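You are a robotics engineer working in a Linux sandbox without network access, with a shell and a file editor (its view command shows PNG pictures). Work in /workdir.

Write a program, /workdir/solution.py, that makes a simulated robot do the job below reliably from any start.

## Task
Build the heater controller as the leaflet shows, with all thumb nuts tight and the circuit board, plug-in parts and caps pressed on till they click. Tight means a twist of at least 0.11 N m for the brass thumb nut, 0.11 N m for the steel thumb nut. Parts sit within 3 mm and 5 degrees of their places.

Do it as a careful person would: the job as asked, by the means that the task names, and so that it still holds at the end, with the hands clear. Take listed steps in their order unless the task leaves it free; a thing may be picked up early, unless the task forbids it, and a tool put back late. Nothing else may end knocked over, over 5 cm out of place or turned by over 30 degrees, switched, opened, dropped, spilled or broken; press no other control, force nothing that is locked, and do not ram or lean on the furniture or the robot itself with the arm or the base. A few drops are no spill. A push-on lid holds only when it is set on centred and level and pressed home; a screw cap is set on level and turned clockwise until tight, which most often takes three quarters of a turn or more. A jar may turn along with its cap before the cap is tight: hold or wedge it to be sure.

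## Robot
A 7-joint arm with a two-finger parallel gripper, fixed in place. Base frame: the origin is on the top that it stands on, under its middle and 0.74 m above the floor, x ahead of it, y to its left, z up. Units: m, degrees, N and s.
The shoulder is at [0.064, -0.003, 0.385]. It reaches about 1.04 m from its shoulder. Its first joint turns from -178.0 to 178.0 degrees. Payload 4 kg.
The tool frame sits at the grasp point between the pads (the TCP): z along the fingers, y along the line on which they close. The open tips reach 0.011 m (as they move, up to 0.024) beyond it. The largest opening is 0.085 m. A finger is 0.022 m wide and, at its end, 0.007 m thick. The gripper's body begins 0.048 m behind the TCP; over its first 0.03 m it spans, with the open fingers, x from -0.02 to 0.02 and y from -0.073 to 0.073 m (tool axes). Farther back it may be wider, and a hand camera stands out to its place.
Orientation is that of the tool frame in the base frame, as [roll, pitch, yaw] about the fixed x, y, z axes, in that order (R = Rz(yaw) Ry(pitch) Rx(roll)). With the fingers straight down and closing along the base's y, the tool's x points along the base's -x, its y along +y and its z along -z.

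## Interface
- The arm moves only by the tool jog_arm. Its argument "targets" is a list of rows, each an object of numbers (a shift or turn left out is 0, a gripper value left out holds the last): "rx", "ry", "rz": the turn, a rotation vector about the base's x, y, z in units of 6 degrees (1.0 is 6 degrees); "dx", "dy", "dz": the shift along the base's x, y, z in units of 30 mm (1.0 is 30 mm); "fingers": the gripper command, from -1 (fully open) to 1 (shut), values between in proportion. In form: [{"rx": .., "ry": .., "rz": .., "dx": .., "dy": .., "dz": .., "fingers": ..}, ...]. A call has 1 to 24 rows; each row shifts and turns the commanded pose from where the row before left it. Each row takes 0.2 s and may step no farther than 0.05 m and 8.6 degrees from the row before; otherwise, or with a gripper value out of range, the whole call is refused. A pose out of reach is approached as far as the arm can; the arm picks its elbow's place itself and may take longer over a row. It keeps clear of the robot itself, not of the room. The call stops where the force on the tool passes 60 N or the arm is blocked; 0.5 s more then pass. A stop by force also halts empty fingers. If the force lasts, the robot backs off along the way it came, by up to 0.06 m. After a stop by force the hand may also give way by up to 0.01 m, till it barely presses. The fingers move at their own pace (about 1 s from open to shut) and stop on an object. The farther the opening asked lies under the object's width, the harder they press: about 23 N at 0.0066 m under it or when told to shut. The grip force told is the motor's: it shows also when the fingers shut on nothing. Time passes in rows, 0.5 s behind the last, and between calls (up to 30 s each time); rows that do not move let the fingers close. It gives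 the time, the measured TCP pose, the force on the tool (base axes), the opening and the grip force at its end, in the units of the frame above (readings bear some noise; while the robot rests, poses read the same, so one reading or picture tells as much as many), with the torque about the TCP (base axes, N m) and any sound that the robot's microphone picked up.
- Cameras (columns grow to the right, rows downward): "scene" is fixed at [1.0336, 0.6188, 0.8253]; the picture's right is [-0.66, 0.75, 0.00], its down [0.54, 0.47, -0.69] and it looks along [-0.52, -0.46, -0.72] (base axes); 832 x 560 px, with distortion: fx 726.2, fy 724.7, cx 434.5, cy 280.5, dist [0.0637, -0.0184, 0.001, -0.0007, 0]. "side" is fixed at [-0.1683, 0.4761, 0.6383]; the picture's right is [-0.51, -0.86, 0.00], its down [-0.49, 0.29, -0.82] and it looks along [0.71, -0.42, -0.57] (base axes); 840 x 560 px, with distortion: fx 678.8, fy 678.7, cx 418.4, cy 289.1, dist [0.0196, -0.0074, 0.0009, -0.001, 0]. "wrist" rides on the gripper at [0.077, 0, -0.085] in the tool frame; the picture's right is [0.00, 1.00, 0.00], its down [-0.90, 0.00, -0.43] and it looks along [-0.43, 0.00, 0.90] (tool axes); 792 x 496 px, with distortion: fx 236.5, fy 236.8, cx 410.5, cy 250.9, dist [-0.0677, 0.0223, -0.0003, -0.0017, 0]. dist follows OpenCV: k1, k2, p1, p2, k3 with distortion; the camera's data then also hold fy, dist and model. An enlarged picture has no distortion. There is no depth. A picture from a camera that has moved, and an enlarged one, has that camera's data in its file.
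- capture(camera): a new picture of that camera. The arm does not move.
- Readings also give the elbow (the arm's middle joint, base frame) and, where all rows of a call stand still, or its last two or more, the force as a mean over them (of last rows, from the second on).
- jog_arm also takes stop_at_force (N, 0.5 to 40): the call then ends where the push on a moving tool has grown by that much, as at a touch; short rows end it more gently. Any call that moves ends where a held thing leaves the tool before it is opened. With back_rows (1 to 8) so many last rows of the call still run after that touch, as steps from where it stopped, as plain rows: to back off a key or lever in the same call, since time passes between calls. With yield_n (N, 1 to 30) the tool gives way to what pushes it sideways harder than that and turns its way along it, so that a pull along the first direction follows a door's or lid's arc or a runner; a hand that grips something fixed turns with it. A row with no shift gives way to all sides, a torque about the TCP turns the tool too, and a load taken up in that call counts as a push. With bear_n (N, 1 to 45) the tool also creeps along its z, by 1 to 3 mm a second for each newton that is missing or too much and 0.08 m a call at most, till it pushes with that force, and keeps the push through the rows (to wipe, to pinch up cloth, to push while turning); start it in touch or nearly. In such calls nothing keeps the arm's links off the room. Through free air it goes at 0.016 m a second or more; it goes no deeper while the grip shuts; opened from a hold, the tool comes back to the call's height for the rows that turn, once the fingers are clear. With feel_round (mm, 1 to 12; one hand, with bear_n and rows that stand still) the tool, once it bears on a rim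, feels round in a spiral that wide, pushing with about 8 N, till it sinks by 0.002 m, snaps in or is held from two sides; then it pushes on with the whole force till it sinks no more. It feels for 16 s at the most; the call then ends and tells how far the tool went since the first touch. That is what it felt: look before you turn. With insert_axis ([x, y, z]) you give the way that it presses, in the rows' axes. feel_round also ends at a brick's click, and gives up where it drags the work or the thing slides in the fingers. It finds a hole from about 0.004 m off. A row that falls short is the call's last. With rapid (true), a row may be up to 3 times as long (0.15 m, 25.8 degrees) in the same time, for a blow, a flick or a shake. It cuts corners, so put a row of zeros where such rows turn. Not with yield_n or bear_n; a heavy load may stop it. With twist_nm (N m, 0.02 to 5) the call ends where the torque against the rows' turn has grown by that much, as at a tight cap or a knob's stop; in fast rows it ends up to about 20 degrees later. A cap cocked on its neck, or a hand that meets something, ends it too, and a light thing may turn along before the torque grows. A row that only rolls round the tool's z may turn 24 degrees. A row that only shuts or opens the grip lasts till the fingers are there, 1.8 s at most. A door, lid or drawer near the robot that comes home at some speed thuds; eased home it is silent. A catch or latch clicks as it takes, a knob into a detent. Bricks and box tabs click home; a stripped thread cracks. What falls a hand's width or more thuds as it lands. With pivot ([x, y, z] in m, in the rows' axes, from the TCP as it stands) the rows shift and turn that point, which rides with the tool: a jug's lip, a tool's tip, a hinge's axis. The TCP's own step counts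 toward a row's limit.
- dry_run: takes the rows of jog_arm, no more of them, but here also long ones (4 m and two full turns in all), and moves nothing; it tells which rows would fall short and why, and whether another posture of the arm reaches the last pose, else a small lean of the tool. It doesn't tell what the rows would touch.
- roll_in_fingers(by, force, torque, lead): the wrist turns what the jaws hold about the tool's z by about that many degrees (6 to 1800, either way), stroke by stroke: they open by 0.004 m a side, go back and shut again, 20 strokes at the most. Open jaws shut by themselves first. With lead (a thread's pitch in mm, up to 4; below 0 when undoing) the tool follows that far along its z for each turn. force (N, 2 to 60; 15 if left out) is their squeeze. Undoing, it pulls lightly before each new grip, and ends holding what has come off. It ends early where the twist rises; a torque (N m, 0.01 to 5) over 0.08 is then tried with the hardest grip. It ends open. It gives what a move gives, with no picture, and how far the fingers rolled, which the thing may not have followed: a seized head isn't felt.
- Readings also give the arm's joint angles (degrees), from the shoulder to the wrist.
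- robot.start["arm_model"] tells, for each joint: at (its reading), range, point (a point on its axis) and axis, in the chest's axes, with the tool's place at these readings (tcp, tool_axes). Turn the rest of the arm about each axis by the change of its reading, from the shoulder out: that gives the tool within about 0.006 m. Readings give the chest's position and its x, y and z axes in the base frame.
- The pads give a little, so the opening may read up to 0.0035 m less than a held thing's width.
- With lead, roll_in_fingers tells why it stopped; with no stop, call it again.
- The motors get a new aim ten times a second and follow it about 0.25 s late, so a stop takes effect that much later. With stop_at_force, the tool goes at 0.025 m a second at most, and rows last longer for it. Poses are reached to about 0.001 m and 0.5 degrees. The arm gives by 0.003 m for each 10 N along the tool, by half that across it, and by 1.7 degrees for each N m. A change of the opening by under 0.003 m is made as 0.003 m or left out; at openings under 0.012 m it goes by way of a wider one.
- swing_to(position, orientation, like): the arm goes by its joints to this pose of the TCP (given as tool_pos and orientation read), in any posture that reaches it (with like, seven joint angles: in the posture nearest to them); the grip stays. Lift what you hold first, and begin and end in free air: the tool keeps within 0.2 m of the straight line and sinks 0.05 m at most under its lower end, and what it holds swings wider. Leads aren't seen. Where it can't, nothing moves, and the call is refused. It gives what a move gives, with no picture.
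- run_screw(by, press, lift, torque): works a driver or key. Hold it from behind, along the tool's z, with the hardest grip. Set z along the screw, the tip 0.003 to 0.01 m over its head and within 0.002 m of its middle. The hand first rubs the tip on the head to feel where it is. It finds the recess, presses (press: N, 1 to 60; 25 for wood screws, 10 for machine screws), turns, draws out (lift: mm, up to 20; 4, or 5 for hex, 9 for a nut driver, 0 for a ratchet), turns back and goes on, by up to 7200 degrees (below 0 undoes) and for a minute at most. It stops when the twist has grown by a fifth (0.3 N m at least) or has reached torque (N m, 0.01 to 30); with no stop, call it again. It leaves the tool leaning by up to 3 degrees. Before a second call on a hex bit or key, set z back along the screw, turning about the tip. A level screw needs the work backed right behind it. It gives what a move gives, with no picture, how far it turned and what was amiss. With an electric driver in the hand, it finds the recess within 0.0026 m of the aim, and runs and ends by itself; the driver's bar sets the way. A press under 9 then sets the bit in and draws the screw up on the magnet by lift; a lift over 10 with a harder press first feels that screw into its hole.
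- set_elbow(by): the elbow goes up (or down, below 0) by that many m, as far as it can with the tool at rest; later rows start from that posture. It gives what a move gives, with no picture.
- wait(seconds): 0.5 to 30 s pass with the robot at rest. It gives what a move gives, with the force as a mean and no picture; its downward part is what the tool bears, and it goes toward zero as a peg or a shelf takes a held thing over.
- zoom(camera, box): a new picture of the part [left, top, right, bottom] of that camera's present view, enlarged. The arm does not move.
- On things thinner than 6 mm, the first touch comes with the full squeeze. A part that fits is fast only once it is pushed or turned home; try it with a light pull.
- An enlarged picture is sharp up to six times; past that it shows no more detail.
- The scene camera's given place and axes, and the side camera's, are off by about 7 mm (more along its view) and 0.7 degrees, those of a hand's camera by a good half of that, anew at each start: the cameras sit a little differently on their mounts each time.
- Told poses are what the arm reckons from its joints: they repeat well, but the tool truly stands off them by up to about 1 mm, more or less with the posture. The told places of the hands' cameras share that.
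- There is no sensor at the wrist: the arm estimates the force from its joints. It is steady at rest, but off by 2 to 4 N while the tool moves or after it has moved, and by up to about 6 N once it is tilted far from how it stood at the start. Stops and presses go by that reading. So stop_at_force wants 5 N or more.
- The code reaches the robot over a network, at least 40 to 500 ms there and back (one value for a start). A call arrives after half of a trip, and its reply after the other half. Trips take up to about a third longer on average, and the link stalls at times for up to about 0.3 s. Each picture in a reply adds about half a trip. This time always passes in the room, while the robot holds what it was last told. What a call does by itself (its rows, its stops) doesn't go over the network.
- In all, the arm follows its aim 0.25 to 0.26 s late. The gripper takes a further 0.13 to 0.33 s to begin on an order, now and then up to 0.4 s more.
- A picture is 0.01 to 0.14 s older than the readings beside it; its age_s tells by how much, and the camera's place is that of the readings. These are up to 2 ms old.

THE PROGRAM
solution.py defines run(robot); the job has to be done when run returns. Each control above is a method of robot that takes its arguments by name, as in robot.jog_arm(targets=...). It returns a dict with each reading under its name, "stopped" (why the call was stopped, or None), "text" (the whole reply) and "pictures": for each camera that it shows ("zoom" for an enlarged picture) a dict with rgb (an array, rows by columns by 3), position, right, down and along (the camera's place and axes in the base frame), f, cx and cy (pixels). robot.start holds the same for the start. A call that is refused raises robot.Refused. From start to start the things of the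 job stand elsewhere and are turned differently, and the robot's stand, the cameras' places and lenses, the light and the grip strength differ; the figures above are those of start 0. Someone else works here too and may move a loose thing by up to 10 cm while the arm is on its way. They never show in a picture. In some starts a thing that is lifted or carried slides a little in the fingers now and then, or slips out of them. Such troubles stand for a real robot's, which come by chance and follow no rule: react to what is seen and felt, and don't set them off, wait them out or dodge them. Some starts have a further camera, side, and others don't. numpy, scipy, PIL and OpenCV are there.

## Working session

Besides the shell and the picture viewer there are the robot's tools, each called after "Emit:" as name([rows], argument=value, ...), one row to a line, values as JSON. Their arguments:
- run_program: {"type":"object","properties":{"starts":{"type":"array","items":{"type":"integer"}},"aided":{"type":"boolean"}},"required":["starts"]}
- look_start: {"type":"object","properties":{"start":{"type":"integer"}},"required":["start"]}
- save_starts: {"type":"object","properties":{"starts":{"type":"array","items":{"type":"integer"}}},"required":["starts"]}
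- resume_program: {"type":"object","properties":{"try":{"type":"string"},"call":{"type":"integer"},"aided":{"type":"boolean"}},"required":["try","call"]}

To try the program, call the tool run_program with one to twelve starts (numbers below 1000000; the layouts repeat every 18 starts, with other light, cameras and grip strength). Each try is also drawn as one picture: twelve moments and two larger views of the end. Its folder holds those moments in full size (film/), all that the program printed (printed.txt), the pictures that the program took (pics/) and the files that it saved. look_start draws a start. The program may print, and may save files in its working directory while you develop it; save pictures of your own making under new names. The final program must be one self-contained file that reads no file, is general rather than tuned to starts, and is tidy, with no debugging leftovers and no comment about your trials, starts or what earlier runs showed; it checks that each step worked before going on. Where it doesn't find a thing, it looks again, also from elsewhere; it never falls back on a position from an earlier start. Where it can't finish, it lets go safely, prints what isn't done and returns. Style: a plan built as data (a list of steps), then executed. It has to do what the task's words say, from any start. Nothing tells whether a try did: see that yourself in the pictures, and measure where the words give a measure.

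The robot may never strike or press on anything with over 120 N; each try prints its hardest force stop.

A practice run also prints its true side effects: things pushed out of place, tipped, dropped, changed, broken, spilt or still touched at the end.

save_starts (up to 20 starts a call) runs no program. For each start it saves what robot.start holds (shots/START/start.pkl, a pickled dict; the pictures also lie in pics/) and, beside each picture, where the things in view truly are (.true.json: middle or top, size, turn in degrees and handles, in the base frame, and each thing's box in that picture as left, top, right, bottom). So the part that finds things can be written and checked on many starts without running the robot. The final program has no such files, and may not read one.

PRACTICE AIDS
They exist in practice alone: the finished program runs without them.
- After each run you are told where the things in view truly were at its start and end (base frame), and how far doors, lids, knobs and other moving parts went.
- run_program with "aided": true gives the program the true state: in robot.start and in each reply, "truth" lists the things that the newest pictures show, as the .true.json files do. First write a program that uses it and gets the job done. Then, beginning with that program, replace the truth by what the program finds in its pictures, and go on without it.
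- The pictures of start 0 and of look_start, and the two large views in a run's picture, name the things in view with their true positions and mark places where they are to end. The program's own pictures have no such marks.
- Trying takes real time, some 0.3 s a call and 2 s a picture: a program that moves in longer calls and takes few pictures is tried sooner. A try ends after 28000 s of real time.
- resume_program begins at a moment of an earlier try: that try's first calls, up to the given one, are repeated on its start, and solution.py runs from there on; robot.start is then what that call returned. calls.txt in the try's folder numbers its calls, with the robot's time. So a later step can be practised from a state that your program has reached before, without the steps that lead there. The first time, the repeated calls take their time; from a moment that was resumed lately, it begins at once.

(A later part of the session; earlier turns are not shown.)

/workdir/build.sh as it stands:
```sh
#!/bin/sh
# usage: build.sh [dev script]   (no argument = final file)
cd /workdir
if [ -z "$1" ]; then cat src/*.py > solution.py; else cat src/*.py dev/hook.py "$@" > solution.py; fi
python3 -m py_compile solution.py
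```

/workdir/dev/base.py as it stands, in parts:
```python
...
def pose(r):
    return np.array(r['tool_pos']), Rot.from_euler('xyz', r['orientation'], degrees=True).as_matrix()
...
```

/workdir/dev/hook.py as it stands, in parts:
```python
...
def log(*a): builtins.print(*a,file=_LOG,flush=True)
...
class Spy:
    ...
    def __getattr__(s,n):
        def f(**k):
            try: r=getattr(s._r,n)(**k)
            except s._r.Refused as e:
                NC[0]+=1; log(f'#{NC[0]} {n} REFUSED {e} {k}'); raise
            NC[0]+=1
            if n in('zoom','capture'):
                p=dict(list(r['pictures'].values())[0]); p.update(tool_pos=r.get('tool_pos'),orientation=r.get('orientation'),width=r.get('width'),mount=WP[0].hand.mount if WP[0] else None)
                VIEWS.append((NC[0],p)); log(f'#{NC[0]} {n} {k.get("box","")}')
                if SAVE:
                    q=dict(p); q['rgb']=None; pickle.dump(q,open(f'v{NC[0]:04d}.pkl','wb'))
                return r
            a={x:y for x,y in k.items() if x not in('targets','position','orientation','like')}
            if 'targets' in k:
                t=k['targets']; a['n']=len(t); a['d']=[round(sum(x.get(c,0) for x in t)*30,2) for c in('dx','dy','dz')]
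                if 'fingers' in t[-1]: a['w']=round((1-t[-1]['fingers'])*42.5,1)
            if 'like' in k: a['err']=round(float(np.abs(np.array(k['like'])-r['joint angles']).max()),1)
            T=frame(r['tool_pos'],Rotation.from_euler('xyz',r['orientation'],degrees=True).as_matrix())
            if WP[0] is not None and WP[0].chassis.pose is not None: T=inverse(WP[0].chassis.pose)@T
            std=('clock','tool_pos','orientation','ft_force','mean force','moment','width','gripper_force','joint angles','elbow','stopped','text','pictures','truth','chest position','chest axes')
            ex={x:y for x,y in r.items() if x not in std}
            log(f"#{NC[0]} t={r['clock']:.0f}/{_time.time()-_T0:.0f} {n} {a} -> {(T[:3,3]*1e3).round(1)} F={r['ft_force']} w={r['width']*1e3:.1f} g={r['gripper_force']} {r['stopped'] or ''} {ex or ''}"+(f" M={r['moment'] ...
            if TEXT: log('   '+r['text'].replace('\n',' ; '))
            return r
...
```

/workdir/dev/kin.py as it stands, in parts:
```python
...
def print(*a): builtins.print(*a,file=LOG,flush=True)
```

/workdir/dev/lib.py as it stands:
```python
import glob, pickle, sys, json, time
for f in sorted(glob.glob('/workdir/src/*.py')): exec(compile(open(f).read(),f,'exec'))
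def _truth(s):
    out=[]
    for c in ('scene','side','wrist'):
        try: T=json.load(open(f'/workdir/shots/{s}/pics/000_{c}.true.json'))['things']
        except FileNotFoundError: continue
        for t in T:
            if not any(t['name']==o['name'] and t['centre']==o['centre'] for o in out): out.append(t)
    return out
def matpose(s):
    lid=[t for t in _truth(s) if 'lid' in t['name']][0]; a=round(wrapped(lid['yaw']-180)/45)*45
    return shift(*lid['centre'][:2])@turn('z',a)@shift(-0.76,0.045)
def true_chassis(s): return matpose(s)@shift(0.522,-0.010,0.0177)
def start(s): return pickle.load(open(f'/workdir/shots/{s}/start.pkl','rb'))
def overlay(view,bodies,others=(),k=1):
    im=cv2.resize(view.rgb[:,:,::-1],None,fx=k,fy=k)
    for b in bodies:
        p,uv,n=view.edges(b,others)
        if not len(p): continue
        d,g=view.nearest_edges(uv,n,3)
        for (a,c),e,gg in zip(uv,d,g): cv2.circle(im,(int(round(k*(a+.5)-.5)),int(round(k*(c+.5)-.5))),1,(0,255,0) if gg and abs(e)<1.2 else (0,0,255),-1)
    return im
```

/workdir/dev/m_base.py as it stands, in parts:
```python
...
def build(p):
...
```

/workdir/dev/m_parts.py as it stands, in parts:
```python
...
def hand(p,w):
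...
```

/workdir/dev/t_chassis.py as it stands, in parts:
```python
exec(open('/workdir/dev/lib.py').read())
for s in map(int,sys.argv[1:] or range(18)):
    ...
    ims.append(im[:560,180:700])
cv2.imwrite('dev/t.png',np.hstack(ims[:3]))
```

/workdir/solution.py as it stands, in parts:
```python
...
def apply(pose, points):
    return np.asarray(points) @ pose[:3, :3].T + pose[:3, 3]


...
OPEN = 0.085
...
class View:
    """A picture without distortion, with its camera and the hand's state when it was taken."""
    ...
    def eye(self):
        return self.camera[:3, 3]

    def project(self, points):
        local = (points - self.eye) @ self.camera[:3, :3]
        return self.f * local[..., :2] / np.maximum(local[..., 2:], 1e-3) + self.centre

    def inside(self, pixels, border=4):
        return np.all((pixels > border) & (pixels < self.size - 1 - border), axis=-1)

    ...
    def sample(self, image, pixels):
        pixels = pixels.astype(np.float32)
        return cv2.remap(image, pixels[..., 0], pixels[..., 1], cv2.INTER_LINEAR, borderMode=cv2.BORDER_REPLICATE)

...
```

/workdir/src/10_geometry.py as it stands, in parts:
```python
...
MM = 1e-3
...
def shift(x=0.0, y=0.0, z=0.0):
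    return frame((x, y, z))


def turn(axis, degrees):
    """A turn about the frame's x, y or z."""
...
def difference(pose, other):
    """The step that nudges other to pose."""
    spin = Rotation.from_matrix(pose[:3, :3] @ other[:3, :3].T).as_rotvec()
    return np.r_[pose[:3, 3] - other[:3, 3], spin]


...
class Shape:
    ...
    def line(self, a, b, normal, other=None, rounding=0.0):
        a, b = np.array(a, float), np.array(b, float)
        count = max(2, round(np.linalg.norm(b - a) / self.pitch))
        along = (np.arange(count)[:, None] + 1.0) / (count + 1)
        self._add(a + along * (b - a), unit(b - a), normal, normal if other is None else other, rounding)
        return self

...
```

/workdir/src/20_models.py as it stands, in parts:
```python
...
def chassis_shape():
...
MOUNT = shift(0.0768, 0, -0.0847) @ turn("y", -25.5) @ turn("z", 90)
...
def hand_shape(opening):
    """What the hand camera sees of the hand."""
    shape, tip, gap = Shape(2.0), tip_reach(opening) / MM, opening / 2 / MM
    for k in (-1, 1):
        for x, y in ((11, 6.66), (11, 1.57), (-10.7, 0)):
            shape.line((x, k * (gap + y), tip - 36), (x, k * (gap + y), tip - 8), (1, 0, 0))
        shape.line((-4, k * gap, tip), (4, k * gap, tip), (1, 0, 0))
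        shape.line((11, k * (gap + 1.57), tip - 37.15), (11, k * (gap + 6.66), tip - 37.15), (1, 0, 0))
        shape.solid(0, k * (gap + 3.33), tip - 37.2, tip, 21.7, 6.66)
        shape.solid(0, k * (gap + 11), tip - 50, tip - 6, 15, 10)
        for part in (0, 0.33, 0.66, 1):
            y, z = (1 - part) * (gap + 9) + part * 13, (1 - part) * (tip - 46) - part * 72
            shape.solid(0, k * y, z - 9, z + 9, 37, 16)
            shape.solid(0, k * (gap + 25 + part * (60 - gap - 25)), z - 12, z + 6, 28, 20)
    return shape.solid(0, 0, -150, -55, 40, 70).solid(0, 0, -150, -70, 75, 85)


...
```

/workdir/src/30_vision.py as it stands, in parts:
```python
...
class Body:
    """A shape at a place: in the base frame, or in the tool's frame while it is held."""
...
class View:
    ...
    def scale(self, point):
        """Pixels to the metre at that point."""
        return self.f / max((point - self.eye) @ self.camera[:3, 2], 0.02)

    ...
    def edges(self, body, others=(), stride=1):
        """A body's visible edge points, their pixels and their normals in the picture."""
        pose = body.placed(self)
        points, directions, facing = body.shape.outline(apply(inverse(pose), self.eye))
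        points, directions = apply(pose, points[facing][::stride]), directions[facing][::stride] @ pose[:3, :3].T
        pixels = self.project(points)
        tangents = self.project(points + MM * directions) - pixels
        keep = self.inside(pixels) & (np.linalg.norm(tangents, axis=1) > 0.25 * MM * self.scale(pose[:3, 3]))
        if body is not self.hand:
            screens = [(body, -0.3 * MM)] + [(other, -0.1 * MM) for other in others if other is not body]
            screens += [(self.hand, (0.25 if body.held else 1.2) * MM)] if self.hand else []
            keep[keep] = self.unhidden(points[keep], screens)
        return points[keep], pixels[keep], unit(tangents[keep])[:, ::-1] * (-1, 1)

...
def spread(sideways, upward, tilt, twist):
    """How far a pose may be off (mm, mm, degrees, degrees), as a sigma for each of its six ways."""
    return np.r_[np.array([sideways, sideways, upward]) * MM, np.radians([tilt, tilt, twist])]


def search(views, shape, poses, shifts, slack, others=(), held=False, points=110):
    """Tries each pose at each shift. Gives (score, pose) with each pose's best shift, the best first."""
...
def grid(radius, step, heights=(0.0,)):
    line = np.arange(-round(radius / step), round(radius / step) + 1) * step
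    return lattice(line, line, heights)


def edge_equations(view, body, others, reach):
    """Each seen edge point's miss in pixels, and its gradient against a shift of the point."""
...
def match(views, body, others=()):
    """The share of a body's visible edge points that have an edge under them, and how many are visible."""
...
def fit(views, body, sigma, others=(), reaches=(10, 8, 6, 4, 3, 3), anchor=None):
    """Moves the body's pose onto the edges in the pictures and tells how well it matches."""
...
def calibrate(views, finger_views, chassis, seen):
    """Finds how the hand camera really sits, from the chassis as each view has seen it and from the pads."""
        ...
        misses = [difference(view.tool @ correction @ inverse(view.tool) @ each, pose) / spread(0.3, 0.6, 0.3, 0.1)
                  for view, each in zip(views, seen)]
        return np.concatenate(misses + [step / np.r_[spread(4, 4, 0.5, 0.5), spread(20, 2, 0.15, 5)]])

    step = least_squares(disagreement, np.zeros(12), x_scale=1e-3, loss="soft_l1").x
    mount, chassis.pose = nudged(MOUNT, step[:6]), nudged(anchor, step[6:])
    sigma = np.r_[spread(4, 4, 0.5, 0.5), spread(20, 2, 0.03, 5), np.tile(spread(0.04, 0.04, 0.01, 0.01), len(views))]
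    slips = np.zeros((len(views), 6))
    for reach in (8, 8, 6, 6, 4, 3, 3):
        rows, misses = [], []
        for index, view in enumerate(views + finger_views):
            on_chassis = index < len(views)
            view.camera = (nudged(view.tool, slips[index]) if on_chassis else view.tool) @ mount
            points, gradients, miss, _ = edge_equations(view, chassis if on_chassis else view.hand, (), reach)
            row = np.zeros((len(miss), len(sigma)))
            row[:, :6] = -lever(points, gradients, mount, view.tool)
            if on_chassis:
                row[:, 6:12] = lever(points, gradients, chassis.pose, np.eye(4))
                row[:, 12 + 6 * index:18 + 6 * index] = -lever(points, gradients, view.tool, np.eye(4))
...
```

```bash
cd /workdir
for d in runs/007*; do echo $d $(grep -E "^chassis|TROUBLE|REFUSED" $d/log.txt | cut -c1-150) $(grep -o "'err': [0-9.]*" $d/log.txt | cut -d' ' -f2 | sort -n | tail -1) $(tail -2 $d/log.txt | grep -o "t=[0-9/]*"); done
cat >> dev/lib.py <<'E'
import os
def runviews(d,mount=None):
    ps=sorted(f for f in glob.glob(d+'/pics/*.png') if not os.path.basename(f).startswith('000_'))
    vs=sorted(glob.glob(d+'/v[0-9]*.pkl')); out={}
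    assert len(ps)>=len(vs),(len(ps),len(vs))
    for a,b in zip(ps[len(ps)-len(vs):],vs): out[int(os.path.basename(b)[1:5])]=(a,b)
    return out
def loadview(ab,mount=None):
    p=pickle.load(open(ab[1],'rb')); p['rgb']=cv2.imread(ab[0])[:,:,::-1]
    return View(p,p['mount'] if mount is None else mount,min(p['width'] or 0,OPEN))
SURV={0:'runs/006_start0',**{s:f'runs/007_start{s}' for s in (1,2,3,4,7,8,9,10,11,13,14,15)}}
def survey(s):
    ch,m=pickle.load(open(SURV[s]+'/cal.pkl','rb')); return ch,m,[loadview(x,m) for x in list(runviews(SURV[s]).values())[6:14]]
E
cat > dev/t1.py <<'E'
exec(open('/workdir/dev/lib.py').read())
ims=[]
for s in (1,2,3,7,9,10,11,13,14,15):
    ch,m,V=survey(s); xs,ys=np.meshgrid(np.arange(-0.43,0.44,0.001),np.arange(0.24,-0.24,-0.001))
    P=apply(ch,np.dstack([xs,ys,0*xs])); best=np.full(xs.shape,9.); im=np.zeros(xs.shape+(3,),np.uint8)
    for v in V:
        uv=v.project(P); c=np.linalg.norm(P[...,:2]-v.eye[:2],axis=2); c[~v.inside(uv)]=9; k=c<best; im[k]=v.sample(v.rgb,uv)[k]; best=np.minimum(best,c)
    im=im[:,:,::-1].copy(); cv2.putText(im,str(s),(5,470),0,1,(0,0,255),2); ims.append(im)
cv2.imwrite('dev/t.png',np.vstack([np.hstack(ims[i:i+2]) for i in range(0,6,2)]))
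cv2.imwrite('dev/t2.png',np.vstack([np.hstack(ims[i:i+2]) for i in range(6,10,2)]))
E
python3 dev/t1.py
```

```text
runs/007_start1 chassis [572.88 -59.44 16.24 | 0.02 -0.04 -0.20] mount [1.20 -0.56 3.97 | -0.13 -0.66 0.27] 6.8 t=70/41
runs/007_start10 chassis [467.93 -269.84 17.80 | -0.00 -0.04 -45.14] mount [1.38 -0.46 -6.17 | -0.29 -0.15 0.16] 3.0 t=61/41
runs/007_start11 chassis [439.34 178.15 17.11 | -0.02 -0.01 -89.91] mount [-0.54 -1.99 3.66 | -0.20 -0.62 0.49] 3.0 t=57/33
runs/007_start13 chassis [521.32 140.00 16.83 | 0.00 -0.02 -0.06] mount [0.28 0.61 -1.26 | -0.50 0.10 0.02] 3.3 t=66/42
runs/007_start14 chassis [468.46 -269.80 17.71 | 0.01 -0.00 -44.96] mount [0.94 0.31 3.28 | -0.08 0.00 0.10] 3.8 t=58/35
runs/007_start15 chassis [521.85 139.76 17.59 | 0.01 -0.01 -0.10] mount [2.54 -1.54 -2.97 | -0.11 -0.28 0.31] 3.2 t=64/35
runs/007_start2 chassis [538.58 -199.24 18.49 | -0.00 -0.04 -45.06] mount [-2.56 2.79 3.86 | -0.41 0.01 0.23] 2.5 t=55/42
runs/007_start3 chassis [521.54 39.98 18.06 | -0.04 0.00 0.14] mount [-2.14 -3.12 -4.56 | 0.09 0.37 0.27] 3.6 t=58/36
runs/007_start4 chassis [523.46 39.12 15.87 | -0.02 -0.04 -0.21] mount [-1.43 -3.91 -0.92 | -0.35 -0.29 0.15] 3.4 t=71/43
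runs/007_start7 chassis [521.55 91.30 18.86 | 0.03 -0.00 -0.12] mount [5.80 -2.23 -4.92 | 0.02 -0.04 0.20] 4.3 t=72/44
runs/007_start8 chassis [522.37 40.41 17.26 | 0.01 -0.02 -0.20] mount [6.47 1.83 -3.78 | 0.08 -0.11 0.02] 2.6 t=76/45
runs/007_start9 chassis [327.09 -481.54 18.22 | 0.02 -0.01 -45.09] mount [5.62 0.03 -2.11 | 0.07 -0.24 0.03] 3.5 t=62/42
```

View /workdir/dev/t.png

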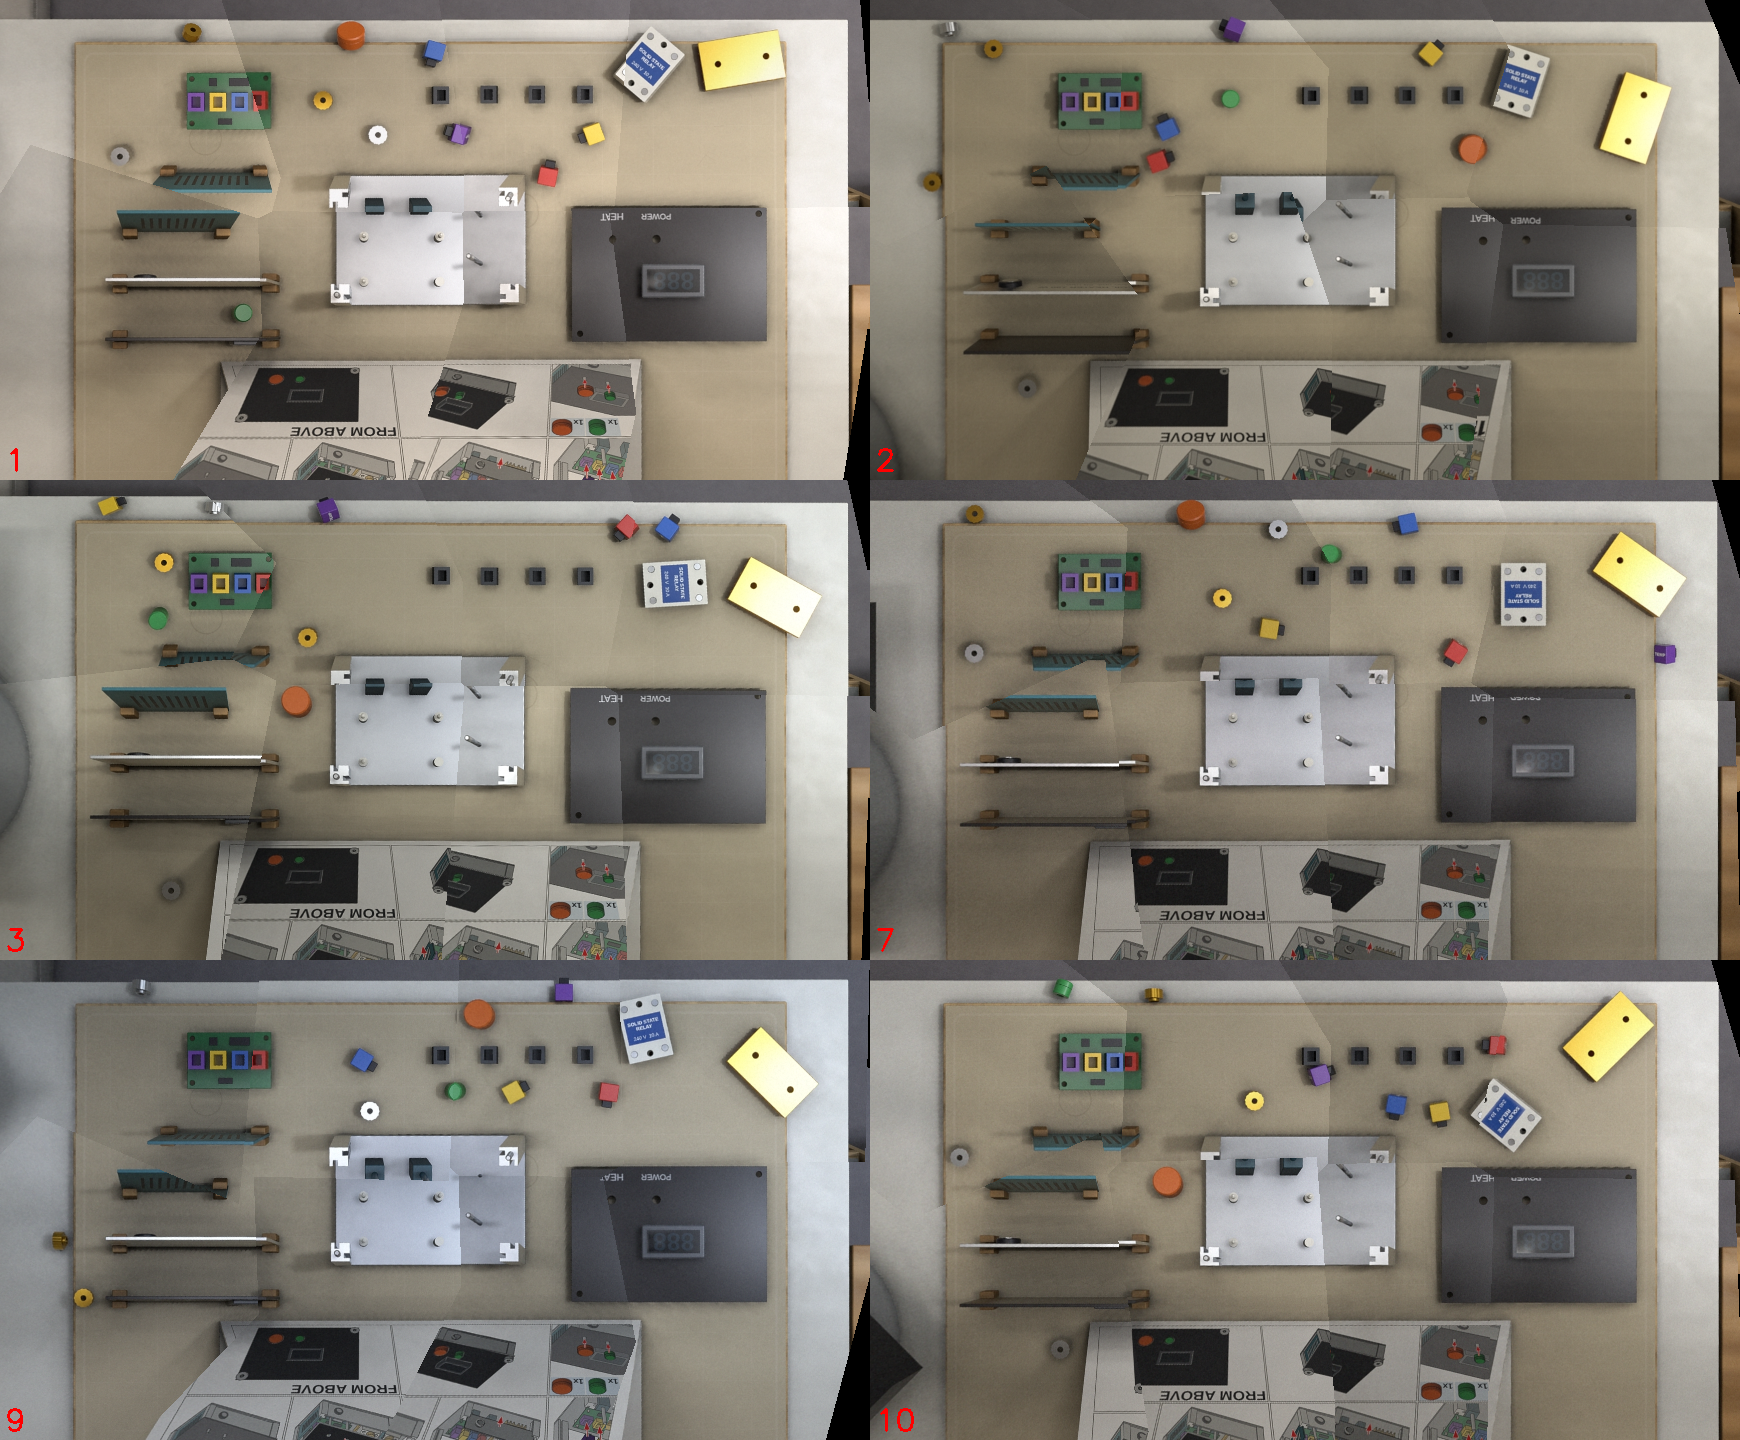

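View /workdir/dev/t2.png

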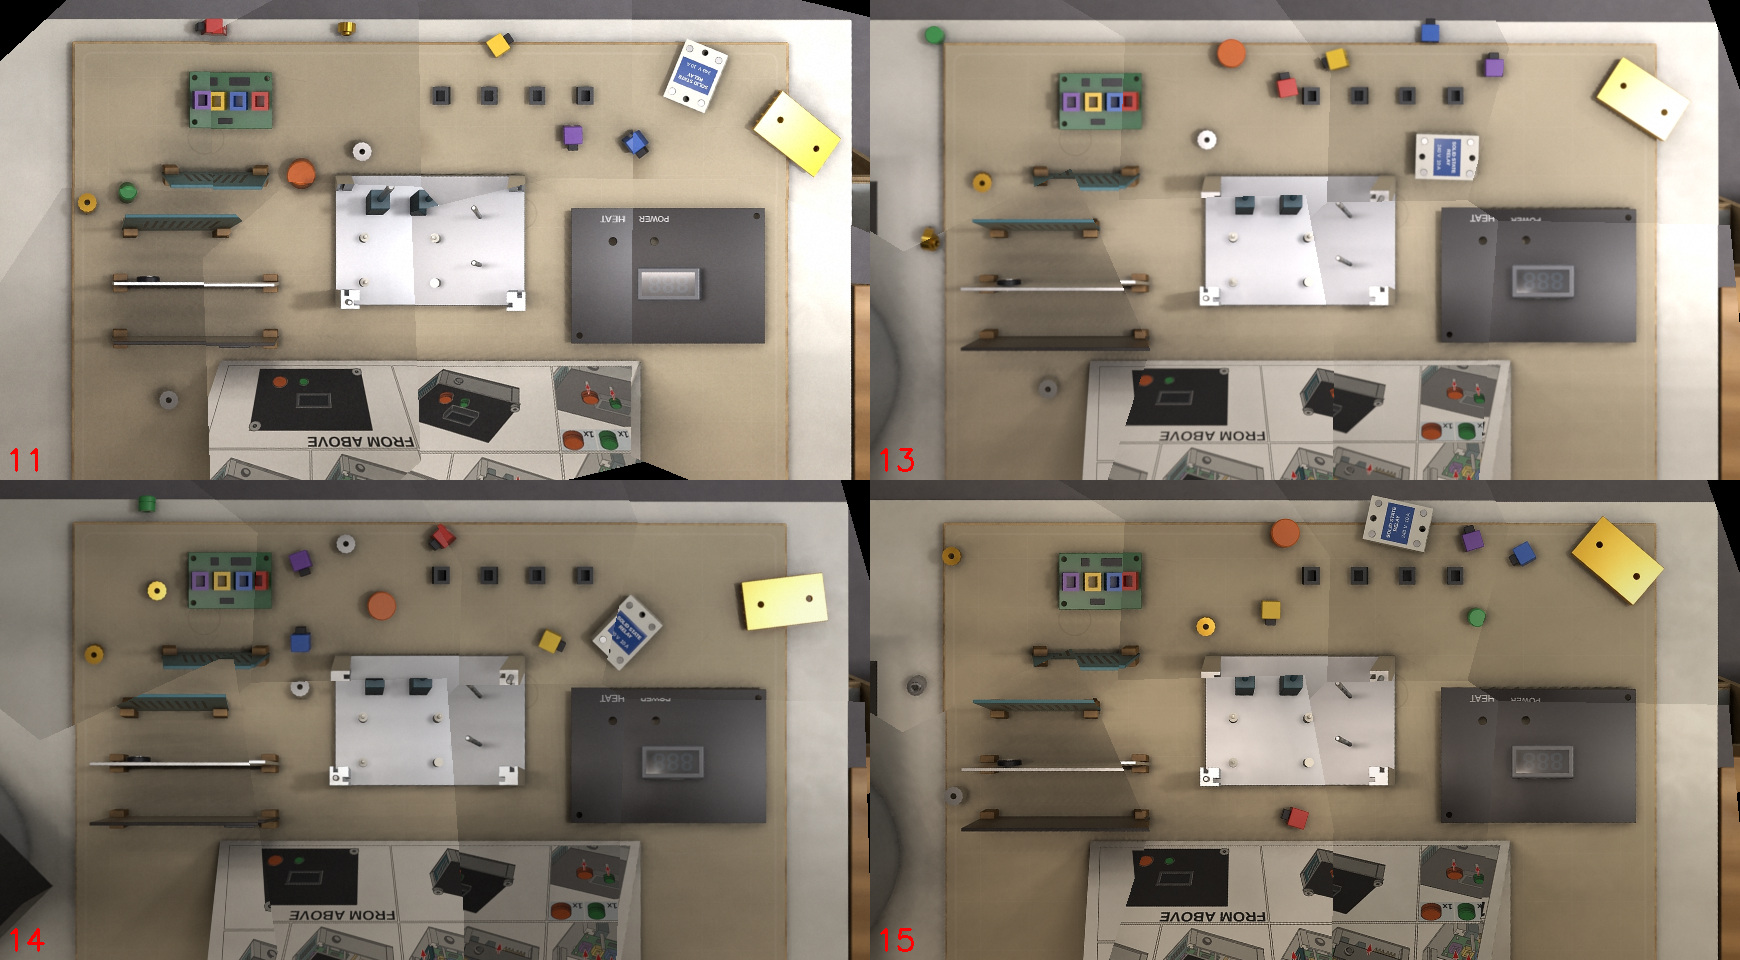

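```bash
cd /workdir; cat > dev/t1.py <<'E'
exec(open('/workdir/dev/lib.py').read())
ims=[]
def crop(v,p,r=0.022,n=220):
    uv=v.project(p); k=r*v.scale(p); M=np.array([[2*k/n,0,uv[0]-k],[0,2*k/n,uv[1]-k]])
    return cv2.warpAffine(v.rgb[:,:,::-1],M,(n,n),flags=cv2.INTER_CUBIC|cv2.WARP_INVERSE_MAP)
for s in SURV:
    ch,m,V=survey(s)
    for t in _truth(s):
        if 'nut' in t['name'] and t['tilt']>5:
            p=np.array(t['centre']); vs=sorted([v for v in V if v.inside(v.project(p),25)],key=lambda v:np.linalg.norm(v.eye-p))
            for v in vs[:1]:
                im=crop(v,p); cv2.putText(im,f"{s} t{t['tilt']}",(3,15),0,.5,(0,0,255)); ims.append(im)
for s,p in ((14,(-.283,.216,-.009)),(10,(-.237,.212,-.009)),(1,(-.08,.205,0)),(7,(-.11,.206,0))):
    ch,m,V=survey(s); p=apply(ch,p); v=min([v for v in V if v.inside(v.project(p),25)],key=lambda v:np.linalg.norm(v.eye-p)); ims.append(crop(v,p))
while len(ims)%7: ims.append(ims[0]*0)
A=np.vstack([np.hstack(ims[i:i+7]) for i in range(0,len(ims),7)])
P=[]
for s in (4,7):
    ch,m,V=survey(s); v=loadview(list(runviews(SURV[s]).values())[5],m); P.append(overlay(v,[v.hand])[:440,:770]); print(s,match([v],v.hand))
cv2.imwrite('dev/t.png',np.vstack([A,np.hstack(P)]))
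E
python3 dev/t1.py
```

```text
4 (np.float64(0.2358490566037736), 98)
7 (np.float64(0.29245283018867924), 98)
```

View /workdir/dev/t.png

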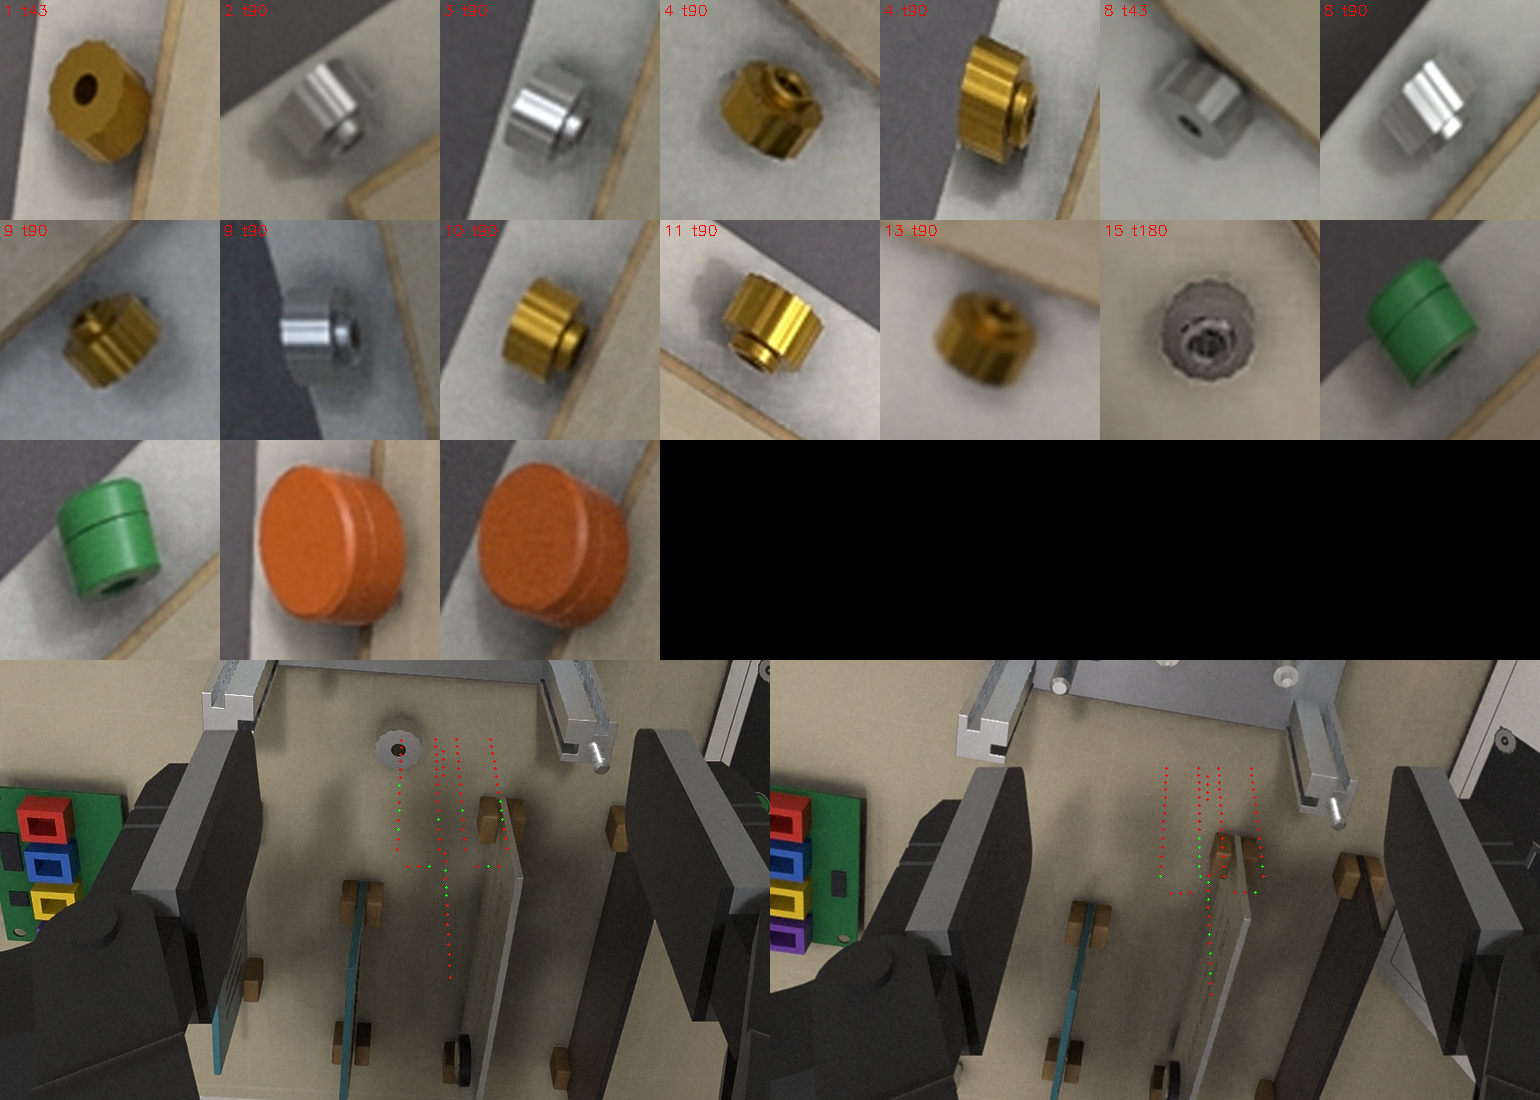

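```bash
cd /workdir; sed -i "s/p.update(tool_pos=r.get('tool_pos'),orientation=r.get('orientation'),width=r.get('width'),/p.update(tool=WP[0].hand.tool,width=WP[0].hand.width,/" dev/hook.py
sed -i "s/min(p\['width'\] or 0,OPEN))/min(p['width'] or (0.0604 if int(ab[1][-8:-4])<15 and ab[1][-8:-4]<sorted(glob.glob(os.path.dirname(ab[1])+'\/v*.pkl'))[6][-8:-4] else OPEN),OPEN))/" dev/lib.py
cat > dev/t1.py <<'E'
exec(open('/workdir/dev/lib.py').read())
P=[]
for s in SURV:
    ch,m,V=survey(s); W=[loadview(x,m) for x in list(runviews(SURV[s]).values())[:6]]; v=W[5]
    b=Body(v.hand.shape,np.eye(4),True); pts,g,miss,n=edge_equations(v,v.hand,(),4)
    o=[]
    for u in W[:5]:
        b=Body(chassis_shape(),ch); fit([u],b,spread(3,3,1,1),reaches=(4,3,3)); o.append(difference(b.pose,ch))
    print(s,'pad',np.round(match([v],v.hand),2),np.median(np.abs(miss)).round(2),'per view rms',(np.std(o,0)*[1e3,1e3,1e3,57,57,57]).round(2), (np.array(o)[:,2]*1e3).round(1))
    if s in (4,7): P.append(overlay(v,[v.hand])[:440,:770])
cv2.imwrite('dev/t.png',np.hstack(P))
E
python3 dev/t1.py
```

```text
0 pad [ 0.9 98. ] 0.18 per view rms [0.14 0.11 0.15 0.05 0.07 0.01] [ 0.1  0.2 -0.1  0.1 -0.2]
1 pad [ 0.91 98.  ] 0.37 per view rms [0.2  0.19 0.14 0.09 0.08 0.02] [ 0.1  0.2 -0.1 -0.  -0.2]
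2 pad [ 0.91 98.  ] 0.35 per view rms [0.1  0.04 0.08 0.05 0.07 0.  ] [ 0.2  0.   0.1 -0.1  0. ]
3 pad [ 0.92 98.  ] 0.29 per view rms [0.08 0.11 0.2  0.08 0.11 0.02] [ 0.1 -0.1 -0.3  0.3 -0.1]
4 pad [ 0.78 98.  ] 0.19 per view rms [0.19 0.11 0.14 0.05 0.11 0.02] [ 0.2 -0.1 -0.2  0.2 -0.1]
7 pad [ 0.86 98.  ] 0.13 per view rms [0.08 0.2  0.15 0.05 0.06 0.01] [-0.1 -0.  -0.   0.2 -0.2]
8 pad [ 0.86 98.  ] 0.34 per view rms [0.06 0.06 0.13 0.05 0.09 0.01] [-0.1  0.2  0.1 -0.  -0.2]
9 pad [ 0.92 98.  ] 0.17 per view rms [0.12 0.09 0.14 0.04 0.03 0.03] [-0.1  0.   0.2 -0.2  0. ]
10 pad [ 0.92 98.  ] 0.39 per view rms [0.08 0.08 0.21 0.05 0.08 0.02] [-0.   0.1 -0.2  0.3 -0.3]
11 pad [ 0.92 98.  ] 0.39 per view rms [0.17 0.11 0.1  0.08 0.08 0.01] [-0.1  0.1  0.   0.1 -0.2]
13 pad [ 0.92 98.  ] 0.21 per view rms [0.13 0.06 0.16 0.08 0.1  0.02] [-0.   0.2 -0.   0.2 -0.2]
14 pad [ 0.92 98.  ] 0.1 per view rms [0.13 0.13 0.04 0.07 0.08 0.02] [-0.   0.1 -0.  -0.  -0. ]
15 pad [ 0.92 98.  ] 0.25 per view rms [0.14 0.06 0.13 0.07 0.14 0.01] [-0.1  0.2 -0.1 -0.  -0.2]
```

View /workdir/dev/t.png

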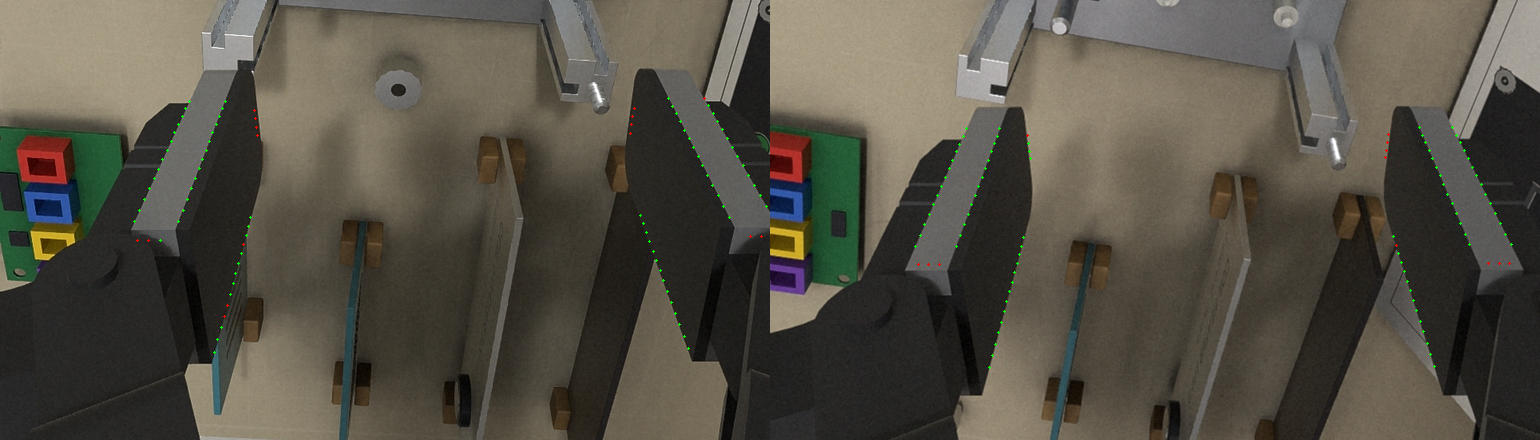

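```bash
cd /workdir; python3 - <<'E'
s=open('src/20_models.py').read()
s=s.replace('''        for x, y in ((11, 6.66), (11, 1.57), (-10.7, 0)):
            shape.line((x, k * (gap + y), tip - 36), (x, k * (gap + y), tip - 8), (1, 0, 0))
        shape.line((-4, k * gap, tip), (4, k * gap, tip), (1, 0, 0))
        shape.line((11, k * (gap + 1.57), tip - 37.15), (11, k * (gap + 6.66), tip - 37.15), (1, 0, 0))
''','''        shape.pitch = 2.0
        for x, y in ((11, 6.66), (11, 1.57), (-10.7, 0)):
            shape.line((x, k * (gap + y), tip - 36), (x, k * (gap + y), tip - 8), (1, 0, 0))
        shape.pitch = 0.4
        shape.line((-4, k * gap, tip), (4, k * gap, tip), (1, 0, 0))
        shape.line((11, k * (gap + 1.9), tip - 37.15), (11, k * (gap + 6.3), tip - 37.15), (1, 0, 0))
''')
open('src/20_models.py','w').write(s)
s=open('src/30_vision.py').read()
s=s.replace('''    for reach in (8, 8, 6, 6, 4, 3, 3):
        rows, misses = [], []
''','''    for round_, reach in enumerate((8, 8, 6, 6, 6, 4, 3, 3)):
        if round_ == 3:
            depths = np.arange(-6, 6, 0.25) * MM
            depth = max(depths, key=lambda z: match(finger_views, Body(finger_views[0].hand.shape, shift(z=z), True))[0])
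            mount, chassis.pose = shift(z=-depth) @ mount, shift(z=depth) @ chassis.pose
        rows, misses = [], []
''')
s=s.replace("        if body is not self.hand:\n","        if not self.hand or body.shape is not self.hand.shape:\n")
open('src/30_vision.py','w').write(s)
E
cat > dev/t1.py <<'E'
exec(open('/workdir/dev/lib.py').read())
P=[]
for s in SURV:
    ch,m=pickle.load(open(SURV[s]+'/cal.pkl','rb')); W=[loadview(x,MOUNT) for x in list(runviews(SURV[s]).values())[:6]]; v=W[5]
    C=Body(chassis_shape(),shift(0.003,-0.002,0.0177-ch[2,3])@ch); seen=[]
    for view in W[:5]:
        body=Body(C.shape,C.pose); body.pose=search([view],body.shape,[body.pose@turn('z',a) for a in np.arange(-2.5,3)],grid(0.021,0.0015),0.002,points=200)[0][1]
        fit([view],body,spread(3,3,1,1)); seen.append(body.pose)
    m=calibrate(W[:5],W[5:],C,seen)
    pts,g,miss,n=edge_equations(v,v.hand,(),4)
    print(s,'pad',np.round(match([v],v.hand),2),np.median(np.abs(miss)).round(2),(C.pose[:3,3]*1e3).round(2),(difference(m,MOUNT)*[1e3,1e3,1e3,57.3,57.3,57.3]).round(2))
    pickle.dump((C.pose,m),open(SURV[s]+'/cal.pkl','wb'))
    if s in (4,7): P.append(overlay(v,[v.hand])[:440,:770])
cv2.imwrite('dev/t.png',np.hstack(P))
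E
python3 dev/t1.py
```

```text
0 pad [  0.93 146.  ] 0.2 [522.06  -9.36  17.61] [-1.07  0.53 -1.39 -0.48  0.25  0.29]
1 pad [  0.94 146.  ] 0.19 [572.9  -59.45  16.77] [ 1.04 -0.62  3.37 -0.14 -0.61  0.23]
2 pad [  0.92 146.  ] 0.16 [ 538.58 -199.25   18.47] [-2.65  2.69  3.87 -0.43  0.03  0.17]
3 pad [  0.95 146.  ] 0.19 [521.54  39.97  17.95] [-2.23 -3.2  -4.46  0.08  0.39  0.22]
4 pad [  0.93 146.  ] 0.84 [523.5   39.1   17.07] [-1.59 -4.05 -2.23 -0.36 -0.22  0.06]
7 pad [  0.93 146.  ] 0.22 [521.53  91.33  18.12] [ 5.92 -2.17 -4.07  0.03 -0.09  0.24]
8 pad [  0.92 146.  ] 0.17 [522.38  40.4   17.56] [ 6.32  1.6  -4.15  0.06 -0.07 -0.1 ]
9 pad [  0.94 146.  ] 0.27 [ 327.09 -481.54   18.35] [ 5.64 -0.09 -2.25  0.06 -0.24 -0.04]
10 pad [  0.94 146.  ] 0.17 [ 467.94 -269.85   18.  ] [ 1.5  -0.67 -6.35 -0.31 -0.18  0.06]
11 pad [  0.94 146.  ] 0.32 [439.33 178.15  17.02] [-0.6  -1.97  3.74 -0.19 -0.61  0.49]
13 pad [  0.95 146.  ] 0.23 [521.32 140.    16.83] [ 0.17  0.42 -1.27 -0.52  0.12 -0.09]
14 pad [  0.95 146.  ] 0.2 [ 468.46 -269.79   17.74] [ 0.96  0.3   3.26 -0.08 -0.    0.1 ]
15 pad [  0.94 146.  ] 0.31 [521.85 139.77  17.44] [ 2.47 -1.69 -2.81 -0.13 -0.27  0.22]
```

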